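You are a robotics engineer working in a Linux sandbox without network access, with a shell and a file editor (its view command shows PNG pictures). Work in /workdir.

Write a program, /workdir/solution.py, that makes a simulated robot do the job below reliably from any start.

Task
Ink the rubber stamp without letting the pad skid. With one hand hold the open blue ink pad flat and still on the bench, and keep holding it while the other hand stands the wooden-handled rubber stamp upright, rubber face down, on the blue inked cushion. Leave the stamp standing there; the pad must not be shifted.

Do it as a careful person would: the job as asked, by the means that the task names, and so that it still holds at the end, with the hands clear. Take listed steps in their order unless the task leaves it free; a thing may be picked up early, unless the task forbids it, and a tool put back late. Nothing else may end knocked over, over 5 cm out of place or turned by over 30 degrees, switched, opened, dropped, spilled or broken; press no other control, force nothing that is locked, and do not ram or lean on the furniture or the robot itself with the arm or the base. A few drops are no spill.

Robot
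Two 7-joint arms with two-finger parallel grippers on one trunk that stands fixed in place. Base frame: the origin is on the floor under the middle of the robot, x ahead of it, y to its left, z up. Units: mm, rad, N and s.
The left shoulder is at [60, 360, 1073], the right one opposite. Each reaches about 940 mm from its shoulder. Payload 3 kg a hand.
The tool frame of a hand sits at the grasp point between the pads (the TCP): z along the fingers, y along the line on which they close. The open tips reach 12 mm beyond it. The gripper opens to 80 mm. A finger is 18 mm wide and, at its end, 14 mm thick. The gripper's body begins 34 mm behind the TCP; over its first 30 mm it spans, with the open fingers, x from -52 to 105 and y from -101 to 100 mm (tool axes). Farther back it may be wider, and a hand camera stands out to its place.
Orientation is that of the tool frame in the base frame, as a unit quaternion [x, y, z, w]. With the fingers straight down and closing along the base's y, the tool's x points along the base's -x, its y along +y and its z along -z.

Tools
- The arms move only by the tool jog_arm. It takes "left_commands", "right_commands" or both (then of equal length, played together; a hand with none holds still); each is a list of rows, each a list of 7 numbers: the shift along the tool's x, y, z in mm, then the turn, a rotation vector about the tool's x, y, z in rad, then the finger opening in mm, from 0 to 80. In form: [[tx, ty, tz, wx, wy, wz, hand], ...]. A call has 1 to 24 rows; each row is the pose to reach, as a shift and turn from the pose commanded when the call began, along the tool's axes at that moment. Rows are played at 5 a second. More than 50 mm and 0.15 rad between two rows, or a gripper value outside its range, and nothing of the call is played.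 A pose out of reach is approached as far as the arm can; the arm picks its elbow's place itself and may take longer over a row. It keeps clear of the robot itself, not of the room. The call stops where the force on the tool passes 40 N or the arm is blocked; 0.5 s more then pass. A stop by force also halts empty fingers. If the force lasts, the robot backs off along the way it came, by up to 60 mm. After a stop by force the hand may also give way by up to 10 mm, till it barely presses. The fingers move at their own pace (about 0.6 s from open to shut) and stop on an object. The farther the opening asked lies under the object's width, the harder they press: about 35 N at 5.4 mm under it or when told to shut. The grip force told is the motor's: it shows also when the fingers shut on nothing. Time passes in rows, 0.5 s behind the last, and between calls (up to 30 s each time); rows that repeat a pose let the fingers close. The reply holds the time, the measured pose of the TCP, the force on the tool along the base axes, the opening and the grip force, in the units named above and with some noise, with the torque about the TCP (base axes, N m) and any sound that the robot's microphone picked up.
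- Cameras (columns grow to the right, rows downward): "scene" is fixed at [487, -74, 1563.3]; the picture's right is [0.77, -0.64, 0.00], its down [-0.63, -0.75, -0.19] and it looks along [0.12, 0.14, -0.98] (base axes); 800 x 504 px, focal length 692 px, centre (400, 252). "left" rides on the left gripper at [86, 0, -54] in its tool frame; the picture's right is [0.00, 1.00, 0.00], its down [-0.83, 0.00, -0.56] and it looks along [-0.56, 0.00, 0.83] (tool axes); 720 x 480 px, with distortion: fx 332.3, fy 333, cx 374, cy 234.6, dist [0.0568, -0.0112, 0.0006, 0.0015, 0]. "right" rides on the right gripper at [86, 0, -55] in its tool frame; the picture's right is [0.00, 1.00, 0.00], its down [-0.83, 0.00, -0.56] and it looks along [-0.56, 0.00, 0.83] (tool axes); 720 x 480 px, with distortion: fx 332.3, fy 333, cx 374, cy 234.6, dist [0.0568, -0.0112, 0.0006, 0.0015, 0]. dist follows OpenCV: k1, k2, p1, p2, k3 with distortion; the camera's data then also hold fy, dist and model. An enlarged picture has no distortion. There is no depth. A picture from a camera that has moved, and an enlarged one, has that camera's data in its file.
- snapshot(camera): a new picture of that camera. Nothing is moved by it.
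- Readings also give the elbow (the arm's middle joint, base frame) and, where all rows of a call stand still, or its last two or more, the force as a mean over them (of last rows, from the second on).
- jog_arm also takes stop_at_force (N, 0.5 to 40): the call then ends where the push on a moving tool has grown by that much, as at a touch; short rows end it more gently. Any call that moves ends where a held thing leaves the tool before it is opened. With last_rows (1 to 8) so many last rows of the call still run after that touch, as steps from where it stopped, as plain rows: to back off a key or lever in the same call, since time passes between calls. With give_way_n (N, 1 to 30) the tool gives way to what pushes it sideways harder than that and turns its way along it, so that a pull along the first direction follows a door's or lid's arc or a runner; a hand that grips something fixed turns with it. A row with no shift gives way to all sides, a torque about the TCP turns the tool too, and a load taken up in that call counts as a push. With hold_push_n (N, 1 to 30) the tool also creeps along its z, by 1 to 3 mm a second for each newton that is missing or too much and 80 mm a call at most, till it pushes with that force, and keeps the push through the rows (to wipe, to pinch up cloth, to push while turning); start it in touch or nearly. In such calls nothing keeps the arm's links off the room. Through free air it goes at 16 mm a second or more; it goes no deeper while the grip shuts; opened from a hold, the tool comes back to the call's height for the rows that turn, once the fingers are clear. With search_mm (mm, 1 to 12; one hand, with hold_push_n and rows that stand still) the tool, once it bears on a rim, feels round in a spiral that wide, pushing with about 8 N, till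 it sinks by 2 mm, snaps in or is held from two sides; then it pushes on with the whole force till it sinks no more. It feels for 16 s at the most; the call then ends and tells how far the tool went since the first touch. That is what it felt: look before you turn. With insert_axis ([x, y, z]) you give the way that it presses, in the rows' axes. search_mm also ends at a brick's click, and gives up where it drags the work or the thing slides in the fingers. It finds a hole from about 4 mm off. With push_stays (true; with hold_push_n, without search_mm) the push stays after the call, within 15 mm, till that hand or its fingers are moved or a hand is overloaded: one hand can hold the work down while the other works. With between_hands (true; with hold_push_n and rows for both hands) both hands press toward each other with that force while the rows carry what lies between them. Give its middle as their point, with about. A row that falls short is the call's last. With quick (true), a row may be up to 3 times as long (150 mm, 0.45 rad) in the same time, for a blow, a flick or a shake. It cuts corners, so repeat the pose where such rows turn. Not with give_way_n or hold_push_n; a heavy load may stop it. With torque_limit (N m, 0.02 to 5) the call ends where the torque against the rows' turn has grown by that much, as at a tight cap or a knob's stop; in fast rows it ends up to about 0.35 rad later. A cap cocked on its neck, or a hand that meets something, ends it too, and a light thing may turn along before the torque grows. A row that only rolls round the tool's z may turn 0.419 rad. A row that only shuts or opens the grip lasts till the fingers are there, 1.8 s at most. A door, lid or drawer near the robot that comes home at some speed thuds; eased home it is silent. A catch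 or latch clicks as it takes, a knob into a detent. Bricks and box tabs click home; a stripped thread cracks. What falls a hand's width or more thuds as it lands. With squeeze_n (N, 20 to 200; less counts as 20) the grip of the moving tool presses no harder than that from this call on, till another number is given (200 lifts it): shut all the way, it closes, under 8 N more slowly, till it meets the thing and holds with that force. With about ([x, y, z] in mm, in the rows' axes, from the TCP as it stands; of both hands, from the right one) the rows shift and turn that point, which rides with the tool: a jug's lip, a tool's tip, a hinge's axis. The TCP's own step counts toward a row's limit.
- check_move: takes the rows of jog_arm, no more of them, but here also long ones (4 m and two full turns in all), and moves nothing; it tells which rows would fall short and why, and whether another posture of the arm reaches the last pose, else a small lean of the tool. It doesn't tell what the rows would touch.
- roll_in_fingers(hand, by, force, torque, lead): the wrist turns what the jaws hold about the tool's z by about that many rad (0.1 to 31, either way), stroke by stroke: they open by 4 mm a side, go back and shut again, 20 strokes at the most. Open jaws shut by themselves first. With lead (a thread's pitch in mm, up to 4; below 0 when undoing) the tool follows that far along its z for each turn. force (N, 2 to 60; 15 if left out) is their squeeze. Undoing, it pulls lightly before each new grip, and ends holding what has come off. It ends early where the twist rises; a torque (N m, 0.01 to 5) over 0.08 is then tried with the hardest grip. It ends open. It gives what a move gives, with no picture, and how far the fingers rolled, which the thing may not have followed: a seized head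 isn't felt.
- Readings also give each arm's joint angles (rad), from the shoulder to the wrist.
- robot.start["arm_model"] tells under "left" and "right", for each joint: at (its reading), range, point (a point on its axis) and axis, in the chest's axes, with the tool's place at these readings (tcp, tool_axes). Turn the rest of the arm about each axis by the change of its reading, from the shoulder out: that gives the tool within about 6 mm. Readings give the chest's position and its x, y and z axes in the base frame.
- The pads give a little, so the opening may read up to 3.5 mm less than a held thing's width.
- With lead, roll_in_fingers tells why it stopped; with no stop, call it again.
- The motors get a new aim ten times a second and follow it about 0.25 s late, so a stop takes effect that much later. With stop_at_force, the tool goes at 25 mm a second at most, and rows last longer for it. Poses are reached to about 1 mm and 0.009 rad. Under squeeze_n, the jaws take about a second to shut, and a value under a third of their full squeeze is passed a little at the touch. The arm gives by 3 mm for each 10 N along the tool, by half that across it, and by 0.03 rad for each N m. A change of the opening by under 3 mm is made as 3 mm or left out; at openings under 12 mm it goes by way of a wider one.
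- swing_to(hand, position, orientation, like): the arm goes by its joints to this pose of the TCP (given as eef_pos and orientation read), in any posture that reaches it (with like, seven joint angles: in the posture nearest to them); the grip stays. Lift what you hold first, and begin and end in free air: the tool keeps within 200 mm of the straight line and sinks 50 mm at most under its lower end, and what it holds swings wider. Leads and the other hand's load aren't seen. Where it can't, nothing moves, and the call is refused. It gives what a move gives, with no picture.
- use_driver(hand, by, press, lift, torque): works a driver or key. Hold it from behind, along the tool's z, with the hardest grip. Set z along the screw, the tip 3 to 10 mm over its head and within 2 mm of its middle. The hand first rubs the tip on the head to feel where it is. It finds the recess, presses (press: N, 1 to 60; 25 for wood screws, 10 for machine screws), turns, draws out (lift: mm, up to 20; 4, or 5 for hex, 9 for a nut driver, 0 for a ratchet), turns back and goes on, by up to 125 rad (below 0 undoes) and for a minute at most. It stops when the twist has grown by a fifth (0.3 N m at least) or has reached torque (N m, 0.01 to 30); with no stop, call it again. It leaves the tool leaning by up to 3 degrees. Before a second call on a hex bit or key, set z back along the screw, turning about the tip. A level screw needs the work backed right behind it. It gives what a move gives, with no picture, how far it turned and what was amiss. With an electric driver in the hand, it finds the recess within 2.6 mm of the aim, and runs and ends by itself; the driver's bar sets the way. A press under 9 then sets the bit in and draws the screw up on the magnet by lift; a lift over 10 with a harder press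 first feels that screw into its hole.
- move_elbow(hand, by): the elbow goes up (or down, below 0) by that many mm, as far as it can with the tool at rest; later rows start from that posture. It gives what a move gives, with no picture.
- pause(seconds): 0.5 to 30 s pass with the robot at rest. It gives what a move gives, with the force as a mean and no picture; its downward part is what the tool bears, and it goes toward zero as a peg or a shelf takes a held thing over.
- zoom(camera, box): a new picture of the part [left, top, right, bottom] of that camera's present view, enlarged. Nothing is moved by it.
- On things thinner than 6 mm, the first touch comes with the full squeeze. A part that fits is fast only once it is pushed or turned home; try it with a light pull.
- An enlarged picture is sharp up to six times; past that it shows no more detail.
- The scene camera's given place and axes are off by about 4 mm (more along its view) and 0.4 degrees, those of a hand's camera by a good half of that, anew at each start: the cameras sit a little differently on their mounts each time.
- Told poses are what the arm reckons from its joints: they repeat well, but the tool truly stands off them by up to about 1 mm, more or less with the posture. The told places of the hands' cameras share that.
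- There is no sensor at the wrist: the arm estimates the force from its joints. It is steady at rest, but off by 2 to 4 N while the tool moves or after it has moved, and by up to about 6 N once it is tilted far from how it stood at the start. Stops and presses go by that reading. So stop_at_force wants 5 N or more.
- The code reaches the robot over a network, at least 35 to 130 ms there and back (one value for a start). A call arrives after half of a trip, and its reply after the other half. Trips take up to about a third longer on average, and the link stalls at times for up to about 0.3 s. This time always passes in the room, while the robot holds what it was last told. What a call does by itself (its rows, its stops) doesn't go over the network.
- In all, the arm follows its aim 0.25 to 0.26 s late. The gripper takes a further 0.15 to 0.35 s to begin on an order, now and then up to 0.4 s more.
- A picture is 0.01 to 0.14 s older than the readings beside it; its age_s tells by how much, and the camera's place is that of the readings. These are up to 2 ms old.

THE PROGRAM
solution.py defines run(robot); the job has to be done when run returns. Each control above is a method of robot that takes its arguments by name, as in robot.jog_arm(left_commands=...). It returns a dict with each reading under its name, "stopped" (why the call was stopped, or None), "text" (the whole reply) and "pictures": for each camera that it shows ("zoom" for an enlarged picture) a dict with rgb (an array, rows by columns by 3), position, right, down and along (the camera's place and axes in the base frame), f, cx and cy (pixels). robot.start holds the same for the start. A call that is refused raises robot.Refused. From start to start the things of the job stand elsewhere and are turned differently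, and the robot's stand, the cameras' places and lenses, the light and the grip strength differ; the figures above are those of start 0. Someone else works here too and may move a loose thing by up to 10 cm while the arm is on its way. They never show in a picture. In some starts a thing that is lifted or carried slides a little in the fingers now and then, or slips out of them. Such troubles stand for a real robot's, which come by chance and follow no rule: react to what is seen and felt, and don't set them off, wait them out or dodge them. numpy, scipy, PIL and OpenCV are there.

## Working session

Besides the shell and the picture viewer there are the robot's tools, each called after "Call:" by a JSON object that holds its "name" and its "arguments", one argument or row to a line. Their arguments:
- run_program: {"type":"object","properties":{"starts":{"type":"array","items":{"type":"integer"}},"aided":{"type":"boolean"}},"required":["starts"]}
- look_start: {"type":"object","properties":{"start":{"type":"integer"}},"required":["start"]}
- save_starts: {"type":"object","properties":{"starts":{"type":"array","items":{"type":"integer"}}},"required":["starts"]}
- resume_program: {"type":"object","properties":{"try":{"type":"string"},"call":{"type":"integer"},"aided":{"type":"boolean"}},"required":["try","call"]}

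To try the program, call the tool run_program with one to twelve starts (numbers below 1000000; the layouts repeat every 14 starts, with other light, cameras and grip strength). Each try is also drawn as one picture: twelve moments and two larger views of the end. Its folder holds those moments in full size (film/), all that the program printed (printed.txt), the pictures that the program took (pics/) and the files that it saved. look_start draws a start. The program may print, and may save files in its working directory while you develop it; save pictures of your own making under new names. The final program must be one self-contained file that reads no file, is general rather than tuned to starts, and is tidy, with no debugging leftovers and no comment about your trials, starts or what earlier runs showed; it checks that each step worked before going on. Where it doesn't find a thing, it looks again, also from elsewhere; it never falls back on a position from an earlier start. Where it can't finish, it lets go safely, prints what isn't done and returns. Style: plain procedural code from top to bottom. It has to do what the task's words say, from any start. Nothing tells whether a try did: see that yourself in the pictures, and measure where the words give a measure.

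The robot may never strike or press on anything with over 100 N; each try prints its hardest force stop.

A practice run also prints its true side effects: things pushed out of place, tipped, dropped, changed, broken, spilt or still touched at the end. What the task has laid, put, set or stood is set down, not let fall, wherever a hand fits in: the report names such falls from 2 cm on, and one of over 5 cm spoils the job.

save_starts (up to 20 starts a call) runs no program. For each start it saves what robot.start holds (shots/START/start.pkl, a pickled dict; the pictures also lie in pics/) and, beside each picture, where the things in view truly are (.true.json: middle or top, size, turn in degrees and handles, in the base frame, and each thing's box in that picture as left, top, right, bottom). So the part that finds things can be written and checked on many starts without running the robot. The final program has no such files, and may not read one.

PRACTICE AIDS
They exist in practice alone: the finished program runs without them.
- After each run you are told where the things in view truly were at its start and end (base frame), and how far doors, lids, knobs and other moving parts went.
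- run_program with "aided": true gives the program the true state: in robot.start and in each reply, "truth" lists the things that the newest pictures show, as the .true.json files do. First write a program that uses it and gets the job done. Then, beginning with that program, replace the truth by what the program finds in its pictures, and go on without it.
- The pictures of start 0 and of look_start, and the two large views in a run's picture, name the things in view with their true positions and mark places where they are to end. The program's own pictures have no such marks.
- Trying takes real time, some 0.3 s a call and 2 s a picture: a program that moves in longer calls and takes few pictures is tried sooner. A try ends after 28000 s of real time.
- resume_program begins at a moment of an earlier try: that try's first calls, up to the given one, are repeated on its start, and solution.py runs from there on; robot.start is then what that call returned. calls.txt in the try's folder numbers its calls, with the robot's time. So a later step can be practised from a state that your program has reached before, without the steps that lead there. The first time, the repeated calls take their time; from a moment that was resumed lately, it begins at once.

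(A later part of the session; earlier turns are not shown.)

```bash
cd /workdir; sed -n 420,800p dev/sol.py
```

```text
CARRY_HEIGHT = 33.0
TRAVEL_HEIGHT = 125.0
RELEASE_OPENING = 56.0
HOLD_FORCE = 8
MAX_COST = 420.0
PARK = {"left": (np.array([430.0, 450.0, 1050.0]), FINGERS_DOWN),
        "right": (np.array([430.0, -450.0, 1050.0]), FINGERS_DOWN)}
HAND_CORNERS = np.array([[x, y * side, z] for side in (-1, 1) for x, y, z in
                         [(20, 101, -34), (-20, 101, -34), (-52, 21, -44), (100, 14, -48), (114, 14, -67)]], float)

# All grasps of the knob that are considered, as poses of the tool in the stamp's frame.
GRASP_YAWS, GRASP_LEANS, GRASP_ROLLS = combinations(
    CIRCLE, np.radians([-115, -90, -80, -68, -45, -35, -22, -10, 0, 10, 20, 30, 38, 45, 50]), np.radians([-20, 0, 20]))
GRASP_ROTS = tool_rot(GRASP_YAWS, GRASP_LEANS, GRASP_ROLLS)
GRASP_PLACES = KNOB - 4 * UP - 3 * np.cos(GRASP_LEANS)[:, None] * GRASP_ROTS[:, :, 2]

# Where the pad can be held down (x, y, z, cost): in its open lid or, if need be, on the tray's or the lid's rim.
HOLD_SPOTS = ([(x, LID_MIDDLE + y, LID_FLOOR, 0.1 * np.hypot(x, y)) for x in (-33, 0, 33) for y in (-13, 0, 14)]
              + [(x, y, CUSHION_TOP + 1, 70) for x in (-43, 43) for y in (-20, 0, 20)]
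              + [(x, LID_MIDDLE + 29, LID_FLOOR + 3, 80) for x in (-47, 47)])


def other(hand):
    return HANDS[hand == "left"]


def tool_pose(job, hand):
    return np.array(job["now"][hand + "_eef_pos"]), Rotation.from_quat(job["now"][hand + "_orientation"]).as_matrix()


def park_joints(arm):
    return solve_arm(arm, *(part[None] for part in PARK[arm["hand"]]))[0]


def judge(job, hand, positions, rots, opening):
    """The cost of each tool pose (reach, limits, other things, the bench, blocked poses) and the arm's balls there."""
    joints, cost = solve_arm(job["arms"][hand], positions, rots)
    balls = arm_balls(job["arms"][hand], joints, opening)
    room = (job["clutter"].query(balls[..., :3], distance_upper_bound=110)[0] - balls[..., 3]).min(1)
    corners = positions[:, None] + HAND_CORNERS @ rots.transpose(0, 2, 1)
    lows = np.hstack([corners[..., 2] - 10 * over_pad(job["pad"], corners, 5),
                      np.where(balls[..., 3] > 45, balls[..., 2] - balls[..., 3] - 10, np.inf)])
    tips = positions[:, 2] + 12 * rots[:, 2, 2] - (opening / 2 + 7) * np.abs(rots[:, 2, 1])
    clearance = np.minimum(lows.min(1), tips + 12) - job["bench"]
    cost += (25 - room).clip(0) + 4 * (5 - room).clip(0) + 5 * (15 - clearance).clip(0)
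    for position, rot in job["blocked"][hand]:
        cost += 100 * ((np.linalg.norm(positions - position, axis=1) < 30) & (np.sum(rots * rot, (1, 2)) > 2.9))
    return np.where(clearance < 8, np.inf, cost), balls


def judge_way(job, hand, poses, opening):
    legs = [between(hand, a, b, np.linspace(0, 1, 7)) for a, b in zip(poses, poses[1:])]
    cost, balls = judge(job, hand, *map(np.concatenate, zip(*legs)), opening)
    return cost.max(), balls


def gap_cost(gap):
    return (35 - gap).clip(0) + 4 * (18 - gap).clip(0) + 200 * (5 - gap).clip(0)


def trail_cost(job, places):
    """The cost of carrying the stamp to places.

    A short way is best, off the pad, other things and the bench's edge, and where a fallen stamp stays in reach.
    """
    start = np.append(job["stamp"][0][:2], job["bench"])
    trail = np.linspace(start + CARRY_HEIGHT * UP, places, 12)
    reach = np.min([np.linalg.norm(places[..., :2] - arm["point"][1, :2], axis=-1) for arm in job["arms"].values()], 0)
    return (0.04 * np.linalg.norm(places - start, axis=-1) + 30 * over_pad(job["pad"], trail, 20).mean(0)
            + 2 * (45 - job["clutter"].query(trail)[0].min(0)).clip(0)
            + 0.8 * (130 - grid_value(job["inside"], places)).clip(0) + 0.15 * (reach - 720).clip(0))


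def cheapest(options):
    return sorted((option for option in options if option["cost"] < MAX_COST), key=lambda option: option["cost"])


def approach(pick):
    return [shifted(pick, TRAVEL_HEIGHT * UP), shifted(pick, 18 * UP - 45 * pick[1][:, 2])]


def lifted(stamp, grasp):
    """The tool's pose with the stamp lifted; a lying stamp goes higher, so that its block can swing down."""
    return shifted(compose(stamp, grasp), CARRY_HEIGHT * (1 + 0.4 * np.sin(tilt_of(stamp[1]))) * UP)


def picked_up(job, grasp):
    """The tool's pose after the pick. A stamp at the bench's edge is also drawn in, unless the pad is in the way."""
    knob, shifts = to_base(job["stamp"], KNOB), turn("z", CIRCLE[:, None]) @ [55, 0, 0]
    inward = shifts[grid_value(job["inside"], knob + shifts).argmax()]
    at_edge = grid_value(job["inside"], knob) < 65 and not over_pad(job["pad"], knob + inward, 70)
    return shifted(lifted(job["stamp"], grasp), at_edge * inward)


def carry_start(job, grasp):
    return tool_pose(job, job["carrier"]) if job["carrier"] else picked_up(job, grasp)


def untipped(hand, start, end, share):
    """The tool's pose after that share of the way and the turn from start to end, but as high and tipped as before."""
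    positions, rots = between(hand, start, level_with(end, start), [share])
    return positions[0], tool_rot(tool_angles(hand, rots[0])[0], *tool_angles(hand, start[1])[1:])


def leaving(pose, aside):
    """The way of the open hand off the knob, and then out from beside the other hand."""
    backed = shifted(pose, -42 * pose[1][:, 2])
    return [backed, shifted(backed, 0.3 * aside + 25 * UP), shifted(backed, aside + 70 * UP)]


def judge_picks(job, hand):
    """The cost of each grasp of the stamp where it is; of a stamp in the hand, only its present grasp counts."""
    if job["carrier"]:
        likeness = np.sum(GRASP_ROTS * job["grasp"][1], (1, 2))
        return np.where((likeness >= max(likeness.max(), 1 + 2 * np.cos(0.15))) & (hand == job["carrier"]), 0, np.inf)
    rots = job["stamp"][1] @ GRASP_ROTS
    cost = judge(job, hand, to_base(job["stamp"], GRASP_PLACES), rots, 80)[0]
    cost[np.abs(rots[:, 2, 1]) > 0.36] = np.inf
    return cost + 2 * np.abs(tool_angles(hand, rots)[0])


def judge_fetch(job, hand, grasp):
    """The cost of the hand's way to the stamp, with the other hand parked."""
    if job["carrier"]:
        return 0.0
    pick = compose(job["stamp"], grasp)
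    cost, balls = judge_way(job, hand, [tool_pose(job, hand), *approach(pick), pick], 80)
    return 0.5 * cost + gap_cost(gaps(job["parked"][other(hand)], balls).min() - 10)


def list_grasps(job, hand, pick_costs):
    """Ways to take the stamp by its knob and stand it on the cushion, the cheapest first."""
    pad, options = job["pad"], []
    pick_yaws, set_yaws = (tool_angles(hand, pose[1] @ GRASP_ROTS)[0] for pose in (job["stamp"], pad))
    for along in (-10, 0, 10):
        middle = np.array([along, 0, CUSHION_TOP])
        set_costs, balls = judge(job, hand, to_base(pad, middle + GRASP_PLACES), pad[1] @ GRASP_ROTS, RELEASE_OPENING)
        set_costs += 25 * GRASP_LEANS ** 2 + 200 * GRASP_ROLLS ** 2 + 0.8 * abs(along)
        for i in np.flatnonzero(set_costs < MAX_COST):
            twists = GRASP_YAWS[i] - GRASP_YAWS
            askew = np.abs(np.sin(twists))
            costs = pick_costs + 4 * np.abs(pick_yaws - set_yaws[i]) + 70 * askew
            costs[(askew > 0.3) | (GRASP_LEANS != GRASP_LEANS[i]) | (GRASP_ROLLS != GRASP_ROLLS[i])] = np.inf
            k = costs.argmin()
            options.append(dict(cost=costs[k] + set_costs[i], grasp=(GRASP_PLACES[k], GRASP_ROTS[k]),
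                                goal=(middle, turn("z", twists[k])), balls=balls[i]))
    return cheapest(options)


def list_holds(job, hand):
    """Ways to press the shut fingertips on the pad, the cheapest first."""
    pad = job["pad"]
    spots, yaws, leans, rolls = combinations(
        HOLD_SPOTS, CIRCLE, np.radians([-45, -40, -30, -15, 2, 15, 24, 28]), np.radians([-12, 0, 12]))
    rots = tool_rot(yaws, leans, rolls)
    places = spots[:, :3] + np.outer(np.abs(rots[:, 2, :2]) @ [7, 12], UP) - 12 * rots[:, :, 2]
    costs, balls = judge(job, hand, to_base(pad, places), pad[1] @ rots, 0)
    costs += spots[:, 3] + 25 * leans ** 2 + 300 * rolls ** 2 + 2 * np.abs(tool_angles(hand, pad[1] @ rots)[0])
    costs += 8 * (8 - grid_value(job["inside"], to_base(pad, spots[:, :3]))).clip(0)
    return cheapest(dict(cost=costs[i], hold=(places[i], rots[i]), balls=balls[i]) for i in range(len(costs)))


def pair_costs(job, grasps, holds):
    """The cost of each grasp with each hold, by the room that the holding hand leaves to the stamp and its hand."""
    hold_balls = np.array([hold["balls"] for hold in holds])
    stamps = np.vstack([stamp_balls(compose(job["pad"], grasp["goal"])) for grasp in grasps])
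    room = np.minimum(gaps([grasp["balls"] for grasp in grasps], hold_balls), gaps(stamps, hold_balls) + 6)
    return gap_cost(room) + np.add.outer([grasp["cost"] for grasp in grasps], [hold["cost"] for hold in holds])


def list_pairs(job, stamper, pick_costs):
    """Grasps and holds that fit side by side at the pad: the best of a sample, bettered by turns."""
    grasps = list_grasps(job, stamper, pick_costs)[:1200]
    holds = list_holds(job, other(stamper))[:3000] if grasps else []
    if not holds:
        return []
    some_grasps, some_holds = grasps[::1 + len(grasps) // 150], holds[::1 + len(holds) // 350]
    seeds, pairs = [some_grasps[i] for i in np.argsort(pair_costs(job, some_grasps, some_holds).min(1))[:8]], {}
    for _ in range(2):
        partners = np.unique(pair_costs(job, seeds, holds).argmin(1))
        costs = pair_costs(job, grasps, [holds[j] for j in partners])
        for column, j in enumerate(partners):
            for i in np.argsort(costs[:, column])[:3]:
                pairs[i, j] = dict(grasps[i], cost=costs[i, column], hold=holds[j]["hold"],
                                   stamper=stamper, holder=other(stamper))
        seeds = [grasps[i] for i in np.unique(costs.argmin(0))]
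    return list(pairs.values())


def add_ways(job, plan):
    """Choose where the stamp waits beside the pad while the other hand comes, and add the cost of all ways."""
    stamper, holder, pad = plan["stamper"], plan["holder"], job["pad"]
    hold, goal = compose(pad, plan["hold"]), compose(pad, plan["goal"])
    start, down = carry_start(job, plan["grasp"]), compose(goal, plan["grasp"])
    over = shifted(down, (CARRY_HEIGHT - CUSHION_TOP) * UP)
    come_cost, come = judge_way(job, holder, [PARK[holder], shifted(hold, TRAVEL_HEIGHT * UP), hold], 0)
    common = plan["cost"] + 0.5 * come_cost + judge_fetch(job, stamper, plan["grasp"])
    best = dict(plan, cost=np.inf)
    for angle, distance in zip(*combinations(CIRCLE[::2], (120, 170))):
        aside = distance * np.array([np.cos(angle), np.sin(angle), 0])
        foot = goal[0] + aside
        if over_pad(pad, foot, 45) or grid_value(job["inside"], foot) < 40 or common > MAX_COST:
            continue
        carry_cost, carry = judge_way(job, stamper, [start, shifted(over, aside), over], KNOB_WIDTH)
        leave_cost, leave = judge_way(job, stamper, [down, *leaving(down, aside), PARK[stamper]], RELEASE_OPENING)
        passing = min(gaps(come[-1:], carry[7:]).min(), gaps(come[-1:], leave).min(),
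                      gaps(stamp_balls((np.linspace(foot, goal[0], 7)[:, None], goal[1])), come[-1:]).min() + 6)
        cost = (common + 0.5 * max(carry_cost, leave_cost) + trail_cost(job, foot) + 0.04 * distance
                + gap_cost(min(gaps(carry[7:8], come).min(), gaps(job["parked"][holder], carry).min()) - 10)
                + 0.5 * gap_cost(passing))
        if cost < best["cost"]:
            best = dict(plan, cost=cost, aside=aside)
    return best


def list_plans(job):
    plans = []
    for pair in cheapest(pair for hand in HANDS for pair in list_pairs(job, hand, judge_picks(job, hand)))[:25]:
        if len(plans) >= 5 and pair["cost"] + 15 > min(plan["cost"] for plan in plans):
            break
        plans.append(add_ways(job, pair))
    return cheapest(plans)


def list_picks(job, rot):
    """The best grasps of each hand, as (cost, hand, grasp), for a stamp that is to be put down turned by rot."""
    if job["carrier"]:
        return [(0.0, job["carrier"], job["grasp"])]
    slants = 25 * np.arccos(-(rot @ GRASP_ROTS)[:, 2, 2].clip(-1, 1)) ** 2 + 200 * GRASP_ROLLS ** 2
    costs = {hand: judge_picks(job, hand) + slants for hand in HANDS}
    return [(costs[hand][k], hand, (GRASP_PLACES[k], GRASP_ROTS[k]))
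            for hand in HANDS for k in np.argsort(costs[hand])[:16] if costs[hand][k] < MAX_COST]


def judge_carry(job, hand, start, end, share):
    """The cost of a way on which the stamp is tipped after that share of it; the later, the easier for the wrist."""
    cost, balls = judge_way(job, hand, [start, untipped(hand, start, end, share), end], KNOB_WIDTH)
    return 0.5 * min(cost, MAX_COST) + gap_cost(gaps(job["parked"][other(hand)], balls).min() - 10) + 30 * (1 - share)


def list_moves(job, rest, wanted):
    """Ways to put the stamp on bare bench, away from tall things, where the wanted pair's grasp can be taken next.

    rest is the stamp's pose there, but for its place and its yaw.
    """
    spots = grid([job["bench"] + rest[0][2]])[::6, ::6, 0][job["bare"][::6, ::6] > 48 + 2 * rest[0][2]]
    spots, turns = combinations(spots[~over_pad(job["pad"], spots, 70 + 2 * rest[0][2])],
                                turn("z", CIRCLE[:, None]) @ rest[1])
    if not len(spots):
        return []

    def judge_spots(hand, grasp):
        return judge(job, hand, spots + turns @ grasp[0], turns @ grasp[1], 80)[0]

    spot_costs = trail_cost(job, spots) + 0.04 * np.linalg.norm(spots - job["pad"][0], axis=1)
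    spot_costs += 0.6 * (170 - job["clutter"].query(spots * [1, 1, 0] + (job["bench"] + 230) * UP)[0]).clip(0)
    if wanted:
        spot_costs += judge_spots(wanted["stamper"], wanted["grasp"]).clip(0, 150)
    spots, turns, spot_costs = (values[np.argsort(spot_costs)[:500]] for values in (spots, turns, spot_costs))
    options = []
    for pick_cost, hand, grasp in list_picks(job, rest[1]):
        start = carry_start(job, grasp)
        costs = spot_costs + judge_spots(hand, grasp)
        costs += 4 * np.abs(tool_angles(hand, turns @ grasp[1])[0] - tool_angles(hand, start[1])[0])
        goal = spots[costs.argmin()], turns[costs.argmin()]
        carry_cost, share = min((judge_carry(job, hand, start, lifted(goal, grasp), share), share)
                                for share in (0, 0.5, 1))
        options.append(dict(cost=pick_cost + costs.min() + judge_fetch(job, hand, grasp) + carry_cost,
                            stamper=hand, grasp=grasp, goal=goal, tip_from=share))
    return cheapest(options)


def list_restands(job, wanted):
    """Ways to stand the stamp on the bench and, in case it lies too badly for that, to turn it round first."""
    stands = list_moves(job, (np.zeros(3), np.eye(3)), wanted)[:8]
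    if job["carrier"] or tilt_of(job["stamp"][1]) < 1:
        return stands
    k = np.argmin((job["stamp"][1] @ GRASP_ROTS)[:, 2, 2] + (GRASP_LEANS < np.radians(-70)))
    lying, next_grasp = shifted(job["stamp"], -job["bench"] * UP), (GRASP_PLACES[k], GRASP_ROTS[k])
    turns = cheapest(option for hand in HANDS
                     for option in list_moves(job, lying, dict(stamper=hand, grasp=next_grasp)))[:8]
    return stands + turns if stands and (stands[0]["cost"] < 200 or job["restands"]) else turns + stands


# ---------------------------------------------------------------- moving

class Setback(Exception):
    """A step didn't work as it should; the job is begun anew."""


def setback_at(job, hand, reason):
    """A setback that also makes later plans avoid the hand's present pose."""
    job["blocked"][hand].append(tool_pose(job, hand))
    return Setback(reason)


def as_rows(origin, poses, opening):
    return [[*to_local(origin, position).tolist(), *Rotation.from_matrix(origin[1].T @ rot).as_rotvec().tolist(),
             float(opening)] for position, rot in poses]


def jog(job, hand, poses, opening, **options):
    """Play the poses as rows of one call; tells why the call was stopped, if it was."""
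    job["now"] = job["robot"].jog_arm(**{hand + "_commands": as_rows(tool_pose(job, hand), poses, opening)}, **options)
    stopped, carrier = job["now"]["stopped"], job["carrier"]
    if carrier and ("left the tool" in str(stopped) or job["now"][carrier + "_gripper_width"] < 0.7 * KNOB_WIDTH):
        job["carrier"] = None
        raise Setback("the stamp isn't between the fingers")
    return stopped


def shares_for(hand, start, end, step):
    """The shares of the way from start to end that make rows of step mm at most, or as small a turn."""
    swing = np.abs(tool_angles(hand, end[1]) - tool_angles(hand, start[1])).sum()
    count = int(max(np.linalg.norm(end[0] - start[0]) / step, swing / min(0.12, step / 200))) + 1
    return np.arange(1, count + 1) / count


def follow(job, hand, poses, opening, step=36.0, **options):
    """Go through the poses on straight legs; gives the pose that the hand has missed, if any."""
    way = []
    for start, end in zip([tool_pose(job, hand), *poses], poses):
        way += zip(*between(hand, start, end, shares_for(hand, start, end, step)))
    for first in range(0, len(way), 24):
        part = way[first:first + 24]
        jog(job, hand, part, opening, **options)
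        position, rot = tool_pose(job, hand)
        if np.linalg.norm(position - part[-1][0]) > 10 or angle_between(rot, part[-1][1]) > 0.06:
            return part[-1]
    return None


def move(job, hand, poses, opening, **options):
    missed = follow(job, hand, poses, opening, **options)
    if missed:
        job["blocked"][hand].append(missed)
        raise Setback(f"the {hand} hand didn't get where it should ({job['now']['stopped'] or 'it fell short'})")


def set_fingers(job, hand, opening):
    jog(job, hand, [tool_pose(job, hand)] * 3, opening)


def lower_to_touch(job, hand, level, leeway=14):
    """Lower the shut hand slowly till it meets something near level; a stop higher up counts only if it repeats."""
    for _ in range(4):
        pose = tool_pose(job, hand)
        before = pose[0][2] - level
        stopped = jog(job, hand, [shifted(pose, -z * UP) for z in np.linspace(0, before + 12, 15)[1:]], 0,
                      stop_at_force=5)
        height = tool_pose(job, hand)[0][2] - level
        if not stopped or height < 5 or before - 1 < height < leeway:
            return bool(stopped)
    return False


def park(job, hand):
    """Take an empty hand straight up from whatever it is near, then back beside the trunk in the plain posture."""
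    pose = tool_pose(job, hand)
    if job["bench"] is not None and pose[0][2] < job["bench"] + TRAVEL_HEIGHT:
        opening = np.clip(job["now"][hand + "_gripper_width"], 0, 80)
        move(job, hand, [shifted(pose, 20 * UP), shifted(pose, TRAVEL_HEIGHT * UP)], opening, step=24)
    if np.linalg.norm(pose[0] - PARK[hand][0]) > 10:
        missed = follow(job, hand, [PARK[hand]], 80)
        if missed and follow(job, hand, [level_with(tool_pose(job, hand), PARK[hand])], 80) and job["now"]["stopped"]:
            raise Setback(f"the {hand} hand can't get clear ({job['now']['stopped']})")
        joints = park_joints(job["arms"][hand])[0]
        if missed or np.abs(job["now"][hand + "_joint angles"] - joints).max() > 0.35:
            job["now"] = job["robot"].swing_to(hand=hand, position=PARK[hand][0].tolist(), like=joints.tolist(),
                                               orientation=Rotation.from_matrix(PARK[hand][1]).as_quat().tolist())


def park_empty_hands(job):
    for hand in sorted(HANDS, key=lambda hand: -tool_pose(job, hand)[0][2]):
        if hand != job["carrier"]:
            park(job, hand)


# ---------------------------------------------------------------- looking
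```

```bash
cd /workdir; sed -n 800,1130p dev/sol.py
```

```text
CAMERAS = ("scene", *HANDS)
LOOKOUTS = [(520, 220, 0.0), (700, 260, 0.0), (560, 330, 0.9)]
PAD_MATCH = 0.77


def as_view(job, picture):
    return read_view(picture, np.vstack([arm_balls(job["arms"][hand], np.array([job["now"][hand + "_joint angles"]]),
                                                   job["now"][hand + "_gripper_width"])[0] for hand in HANDS]))


def look(job, camera):
    return as_view(job, job["robot"].snapshot(camera=camera)["pictures"][camera])


def look_around(job):
    """Yield all views so far: first with the empty hands parked, then from one lookout after another."""
    park_empty_hands(job)
    views = [look(job, camera) for camera in CAMERAS]
    yield views
    for x, y, yaw in () if job["carrier"] else LOOKOUTS:
        for hand, side in zip(HANDS, (1, -1)):
            move(job, hand, [(np.array([x, side * y, PARK[hand][0][2]]), tool_rot(side * yaw))], 80)
        views += [look(job, hand) for hand in HANDS]
        yield views


def survey(job, views):
    """Find the pad, the stamp, the bench and what else stands on it.

    False if more views are needed: where pad or stamp doesn't show, and for a second look at a lying stamp.
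    """
    pads = [pad for pad in (find_pad(view, job["pad"]) for view in views) if pad is not None]
    if job["carrier"]:
        job.update(bare=map_bench(views, job["bench"])[1],
                   stamp=compose(tool_pose(job, job["carrier"]), inverse(job["grasp"])))
        views = [view for view, camera in zip(views, CAMERAS) if camera != job["carrier"]]
    elif pads:
        bench = job["bench"] if job["bench"] is not None else np.median([pad[0][2] for pad in pads])
        inside, bare = map_bench(views, bench)
        stamp = find_stamp(views, bench, inside, pads[0])
        if stamp is None or (tilt_of(stamp[1]) > 1 and len(views) == len(CAMERAS)):
            return False
        job.update(bench=bench, inside=inside, bare=bare, stamp=stamp)
    if pads:
        job["pad"] = np.append(pads[0][0][:2], job["bench"]), pads[0][1]
        job["clutter"] = map_clutter(job, views)
    return bool(pads)


def cushion_in_sight(view, pad):
    """The share of the cushion that neither robot nor stamp hides, less for a view from low down."""
    spots = to_base(pad, [[x, y, CUSHION_TOP] for x in range(-50, 51, 10) for y in range(-30, 31, 10)])
    sight = view["position"] - spots
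    shows = sample(view, view["clear"] * (1 - view["wood"]), spots) > 0.5
    return np.mean(shows * sight[:, 2] / np.linalg.norm(sight, axis=1))


def match_pad(view, pad):
    """Fit the cushion, starting where it should be or, since the cameras disagree a little, beside that place."""
    matches = []
    for x, y in ((0, 0), (12, 0), (-12, 0), (0, 12), (0, -12)):
        matches.append(fit_shape(view, CUSHION_SHAPE, shifted(pad, [x, y, 0]), [4, 4, 3, 0, 0, 0.05],
                                 size=200, must_show=0.3))
        if matches[-1][1] > PAD_MATCH:
            break
    return max(matches, key=lambda match: match[1])


def signs_of_shift(view, pad):
    """The area in square cm where bare bench shows within the pad's outline, or ink blue beside its cushion."""
    spots = np.column_stack(combinations(np.arange(-150, 151, 5), np.arange(-130, 201, 5), [CUSHION_TOP - 4]))
    points = to_base(pad, spots)
    green, blue = (sample(view, view[colour] * view["clear"], points) > 0.9 for colour in ("green", "blue"))
    beside = np.any(np.abs(spots[:, :2]) > CUSHION_HALF + 20, 1)
    return 0.25 * np.count_nonzero(green & over_pad(pad, points, -12) | blue & beside)


def check_pad(job, hand):
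    """Measure the pad again from a hand, this one first; the far scene camera serves only to bear it out."""
    missed = False
    for camera in (hand, other(hand), "scene"):
        view = look(job, camera)
        sight = cushion_in_sight(view, job["pad"])
        if sight > 0.3:
            pad, contrast = match_pad(view, job["pad"])
            if contrast > PAD_MATCH and np.linalg.norm((pad[0] - job["pad"][0])[:2]) < 20:
                if camera != "scene":
                    job["pad"] = np.append(pad[0][:2], job["bench"]), pad[1]
                return
        missed |= sight > 0.45 or signs_of_shift(view, job["pad"]) > 8
    if missed:
        raise setback_at(job, hand, "the pad isn't where it was")


def check_stamp(job, hand, must_show, farthest):
    """Measure the stamp again from the hand that comes for it; one that has fallen on the pad may slope."""
    overhang = 40 if tilt_of(job["stamp"][1]) > 1 else 15
    tip = 0.1 if over_pad(job["pad"], to_base(job["stamp"], KNOB / 2), overhang) else 0
    stamp, contrast = fit_shape(look(job, hand), STAMP_SHAPE, job["stamp"], [5, 5, 5, tip, tip, 0.12],
                                KNOB, size=150, must_show=must_show)
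    if contrast < 0.6 or np.linalg.norm(stamp[0] - job["stamp"][0]) > farthest:
        raise setback_at(job, hand, "the stamp isn't where it was")
    job["stamp"] = stamp
    return stamp


def check_grasp(job):
    """Measure how the stamp sits in the fingers, where it may have slid."""
    view, tool = look(job, job["carrier"]), tool_pose(job, job["carrier"])
    stamp, contrast = fit_shape(view, STAMP_SHAPE, compose(tool, inverse(job["grasp"])),
                                [3, 3, 3, 0.08, 0.08, 0.08], KNOB, size=150, must_show=0.5)
    if contrast > 0.6:
        job["grasp"] = compose(inverse(stamp), tool)


# ---------------------------------------------------------------- the steps of the job

def within_reach(job, plan):
    """Ask the robot whether both arms can go the plan's ways."""
    stamper, holder = plan["stamper"], other(plan["stamper"])
    tool, pick = tool_pose(job, stamper), compose(job["stamp"], plan["grasp"])
    fetch = [tool] * 3 if job["carrier"] else [tool, shifted(pick, TRAVEL_HEIGHT * UP), pick]
    if "hold" in plan:
        hold, down = compose(job["pad"], plan["hold"]), compose(compose(job["pad"], plan["goal"]), plan["grasp"])
        keys = {stamper: fetch + [shifted(down, plan["aside"] + 20 * UP)] * 3 + [down, leaving(down, plan["aside"])[0]],
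                holder: [PARK[holder]] * 4 + [shifted(hold, TRAVEL_HEIGHT * UP)] + [hold] * 3}
    else:
        down = compose(plan["goal"], plan["grasp"])
        keys = {stamper: fetch + [untipped(stamper, carry_start(job, plan["grasp"]), down, plan["tip_from"]), down],
                holder: [PARK[holder]] * 5}
    commands = {}
    for hand, poses in keys.items():
        origin = tool_pose(job, hand)
        legs = [between(hand, a, b, [1 / 3, 2 / 3, 1]) for a, b in zip([origin, *poses], poses)]
        commands[hand + "_commands"] = as_rows(origin, [pose for leg in legs for pose in zip(*leg)],
                                               KNOB_WIDTH if hand == stamper else 0)
    return "fall short" not in job["robot"].check_move(**commands)["text"]


def first_in_reach(job, plans, otherwise=None):
    return next((plan for plan in plans if within_reach(job, plan)), otherwise)


def choose_plan(job):
    """The cheapest plan, or None. Where the stamp's present place makes it hard, the plan is to restand it first."""
    plan = first_in_reach(job, list_plans(job))
    may_help = job["carrier"] or tilt_of(job["stamp"][1]) > 1 or job["restands"] < 4
    if (plan is None and may_help) or (plan and plan["cost"] > 140 and job["restands"] < 2):
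        pairs = cheapest(pair for hand in HANDS for pair in list_pairs(job, hand, np.zeros(len(GRASP_ROTS))))
        if pairs and (plan is None or pairs[0]["cost"] + 100 < plan["cost"]):
            return first_in_reach(job, list_restands(job, pairs[0]), plan)
    return plan


def clear_of_tray(job, pick):
    """The grasp of a knob that lies on the pad's tray is raised so far that the fingertips don't scrape the pad."""
    lowest = to_base(pick, [[x, y, 12] for x in (-9, 9) for y in (-40, 40)])[:, 2].min()
    lack, spare = job["bench"] + CUSHION_TOP + 8 - lowest, pick[0][2] - job["bench"] - CUSHION_TOP - 6
    return shifted(pick, np.clip(min(lack, spare), 0, 8) * UP)


def pick_up_stamp(job, hand, grasp):
    """Take the stamp by its knob. Round a lying one the fingers come down half shut, to miss what is beside it."""
    hover, opening = (22, KNOB_WIDTH + 8) if tilt_of(job["stamp"][1]) > 1 else (0, 80)
    park(job, other(hand))
    move(job, hand, approach(compose(job["stamp"], grasp)), 80)
    stamp = check_stamp(job, hand, must_show=0.7, farthest=35)
    move(job, hand, [shifted(compose(stamp, grasp), hover * UP)], 80, step=10, stop_at_force=9)
    stamp = check_stamp(job, hand, must_show=0.3, farthest=14)
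    if hover:
        set_fingers(job, hand, opening)
    move(job, hand, [clear_of_tray(job, compose(stamp, grasp))], opening, step=10, stop_at_force=9)
    if tilt_of(stamp[1]) < 0.5 and not over_pad(job["pad"], stamp[0], 30):
        job["bench"] = job["pad"][0][2] = stamp[0][2]
    set_fingers(job, hand, 0)
    job.update(carrier=hand, grasp=compose(inverse(stamp), tool_pose(job, hand)))
    move(job, hand, [shifted(tool_pose(job, hand), 15 * UP), picked_up(job, job["grasp"])], 0, step=10)


def carry_to(job, end):
    """Take the stamp along, low over the bench but higher over the pad, which a sliding stamp would drag."""
    hand, poses = job["carrier"], []
    start = tool_pose(job, hand)
    for pose in zip(*between(hand, start, end, shares_for(hand, start, end, 20))):
        face = compose(pose, inverse(job["grasp"]))[0]
        lack = max(job["bench"] + CUSHION_TOP + CARRY_HEIGHT - face[2], 0)
        poses.append(shifted(pose, lack * over_pad(job["pad"], face, 40) * UP))
    move(job, hand, poses, 0)


def let_go(job):
    hand, job["carrier"] = job["carrier"], None
    set_fingers(job, hand, RELEASE_OPENING)
    if job["now"][hand + "_gripper_width"] < KNOB_WIDTH + 12:
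        set_fingers(job, hand, 80)


def put_on_bench(job, plan):
    """Put the stamp on a bare part of the bench, where it can be taken with a better grasp."""
    hand = plan["stamper"]
    if not job["carrier"]:
        pick_up_stamp(job, hand, plan["grasp"])
    end = compose(plan["goal"], job["grasp"])
    carry_to(job, untipped(hand, tool_pose(job, hand), end, plan["tip_from"]))
    for _ in range(2):
        carry_to(job, lifted(plan["goal"], job["grasp"]))
        check_grasp(job)
    if not lower_to_touch(job, hand, compose(plan["goal"], job["grasp"])[0][2], leeway=25):
        raise Setback("the stamp didn't meet the bench")
    let_go(job)
    job["restands"] += 1


def hold_pad(job, plan):
    """Come down on the pad, looking at it till the last, and press on it with the shut fingertips."""
    hand = plan["holder"]
    for height in (TRAVEL_HEIGHT, 45):
        move(job, hand, [shifted(compose(job["pad"], plan["hold"]), height * UP)], 80)
        check_pad(job, hand)
    hold = compose(job["pad"], plan["hold"])
    set_fingers(job, hand, 0)
    check_pad(job, hand)
    move(job, hand, [shifted(hold, 22 * UP)], 0, step=12)
    if not lower_to_touch(job, hand, hold[0][2]):
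        raise setback_at(job, hand, "the fingers didn't meet the pad")
    tool = tool_pose(job, hand)
    jog(job, hand, [tool] * 8, 0, hold_push_n=HOLD_FORCE, push_stays=True, insert_axis=(-UP @ tool[1]).tolist())


def stand_on_cushion(job, plan):
    """Bring the stamp's face over the cushion, aim again from there and set it down while the pad is held."""
    hand, holder = plan["stamper"], plan["holder"]
    for _ in range(2):
        check_grasp(job)
        if angle_between(job["grasp"][1], plan["grasp"][1]) > 0.22:
            raise Setback("the stamp has turned in the fingers")
        check_pad(job, hand)
        goal = compose(job["pad"], plan["goal"])
        rot = goal[1] @ plan["grasp"][1]
        down = goal[0] - rot @ inverse(job["grasp"])[0], rot
        over = shifted(down, (CARRY_HEIGHT - CUSHION_TOP) * UP)
        move(job, hand, [level_with(tool_pose(job, hand), over), over], 0, step=16)
    if job["now"][holder + "_wrist_force"][2] < HOLD_FORCE / 2:
        raise setback_at(job, holder, "the pad isn't held")
    if not lower_to_touch(job, hand, down[0][2]):
        raise setback_at(job, holder, "the stamp didn't meet the cushion")
    let_go(job)
    job["placed"] = plan["goal"]


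def ink_stamp(job, plan):
    """Fetch the stamp, hold the pad, stand the stamp on it; whatever happens, the hands part in due order."""
    stamper, holder = plan["stamper"], plan["holder"]
    if not job["carrier"]:
        pick_up_stamp(job, stamper, plan["grasp"])
    down = compose(compose(job["pad"], plan["goal"]), plan["grasp"])
    over = shifted(down, (CARRY_HEIGHT - CUSHION_TOP) * UP)
    carry_to(job, shifted(over, plan["aside"]))
    try:
        hold_pad(job, plan)
        try:
            stand_on_cushion(job, plan)
        finally:
            pose = tool_pose(job, stamper)
            if job["carrier"]:
                high = shifted(over, 10 * UP)
                move(job, stamper, [level_with(pose, high), shifted(high, plan["aside"])], 0, step=16)
            else:
                move(job, stamper, leaving(pose, down[0] + plan["aside"] - pose[0]), RELEASE_OPENING, step=16)
                park(job, stamper)
    finally:
        park(job, holder)


def stamp_stands_on_cushion(job):
    for views in look_around(job):
        view = max(views, key=lambda view: cushion_in_sight(view, job["pad"]))
        if cushion_in_sight(view, job["pad"]) > 0.45:
            break
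    pad, pad_contrast = match_pad(view, job["pad"])
    stamp, stamp_contrast = fit_shape(view, STAMP_SHAPE, compose(pad, job["placed"]), [4, 4, 0, 0, 0, 0.1], size=150)
    face = to_local(pad, to_base(stamp, FACE))[:, :2]
    return min(pad_contrast, stamp_contrast) > 0.7 and np.all(np.abs(face) < CUSHION_HALF)


def free_hands(job):
    """Set a held stamp down, on a bare place if one is in reach, and park both hands."""
    plan = first_in_reach(job, list_restands(job, None)) if job["carrier"] else None
    if plan:
        put_on_bench(job, plan)
    elif job["carrier"]:
        lower_to_touch(job, job["carrier"], job["bench"] + KNOB_WIDTH / 2)
        let_go(job)
    park_empty_hands(job)


def run(robot):
    arms = {hand: read_arm(robot.start, hand) for hand in HANDS}
    job = dict(robot=robot, now=robot.start, arms=arms, bench=None, pad=None, carrier=None, placed=None, restands=0,
               free=False, taken=False, blocked={hand: [] for hand in HANDS},
               parked={hand: arm_balls(arms[hand], park_joints(arms[hand]), 80) for hand in HANDS})
    found = survey(job, [as_view(job, robot.start["pictures"][camera]) for camera in CAMERAS])
    for attempt in range(24):
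        try:
            if not job["placed"]:
                if not (found and attempt == 0) and not any(survey(job, views) for views in look_around(job)):
                    free_hands(job)
                    raise Setback("the pad or the stamp isn't to be seen")
                plan = choose_plan(job)
                if plan is None:
                    free_hands(job)
                    raise Setback("there is no way for both hands to work at the pad, as things lie")
                if "hold" not in plan:
                    put_on_bench(job, plan)
                    continue
                ink_stamp(job, plan)
            if stamp_stands_on_cushion(job):
                print("Done: the stamp stands on the cushion.")
                return
            job["placed"] = None
            raise Setback("the stamp doesn't stand on the cushion")
        except (Setback, robot.Refused) as setback:
            print("Setback:", setback)
    try:
        free_hands(job)
    except (Setback, robot.Refused) as setback:
        print("Setback:", setback)
    print("Not done: the stamp has not been stood on the cushion of the held pad.")
```

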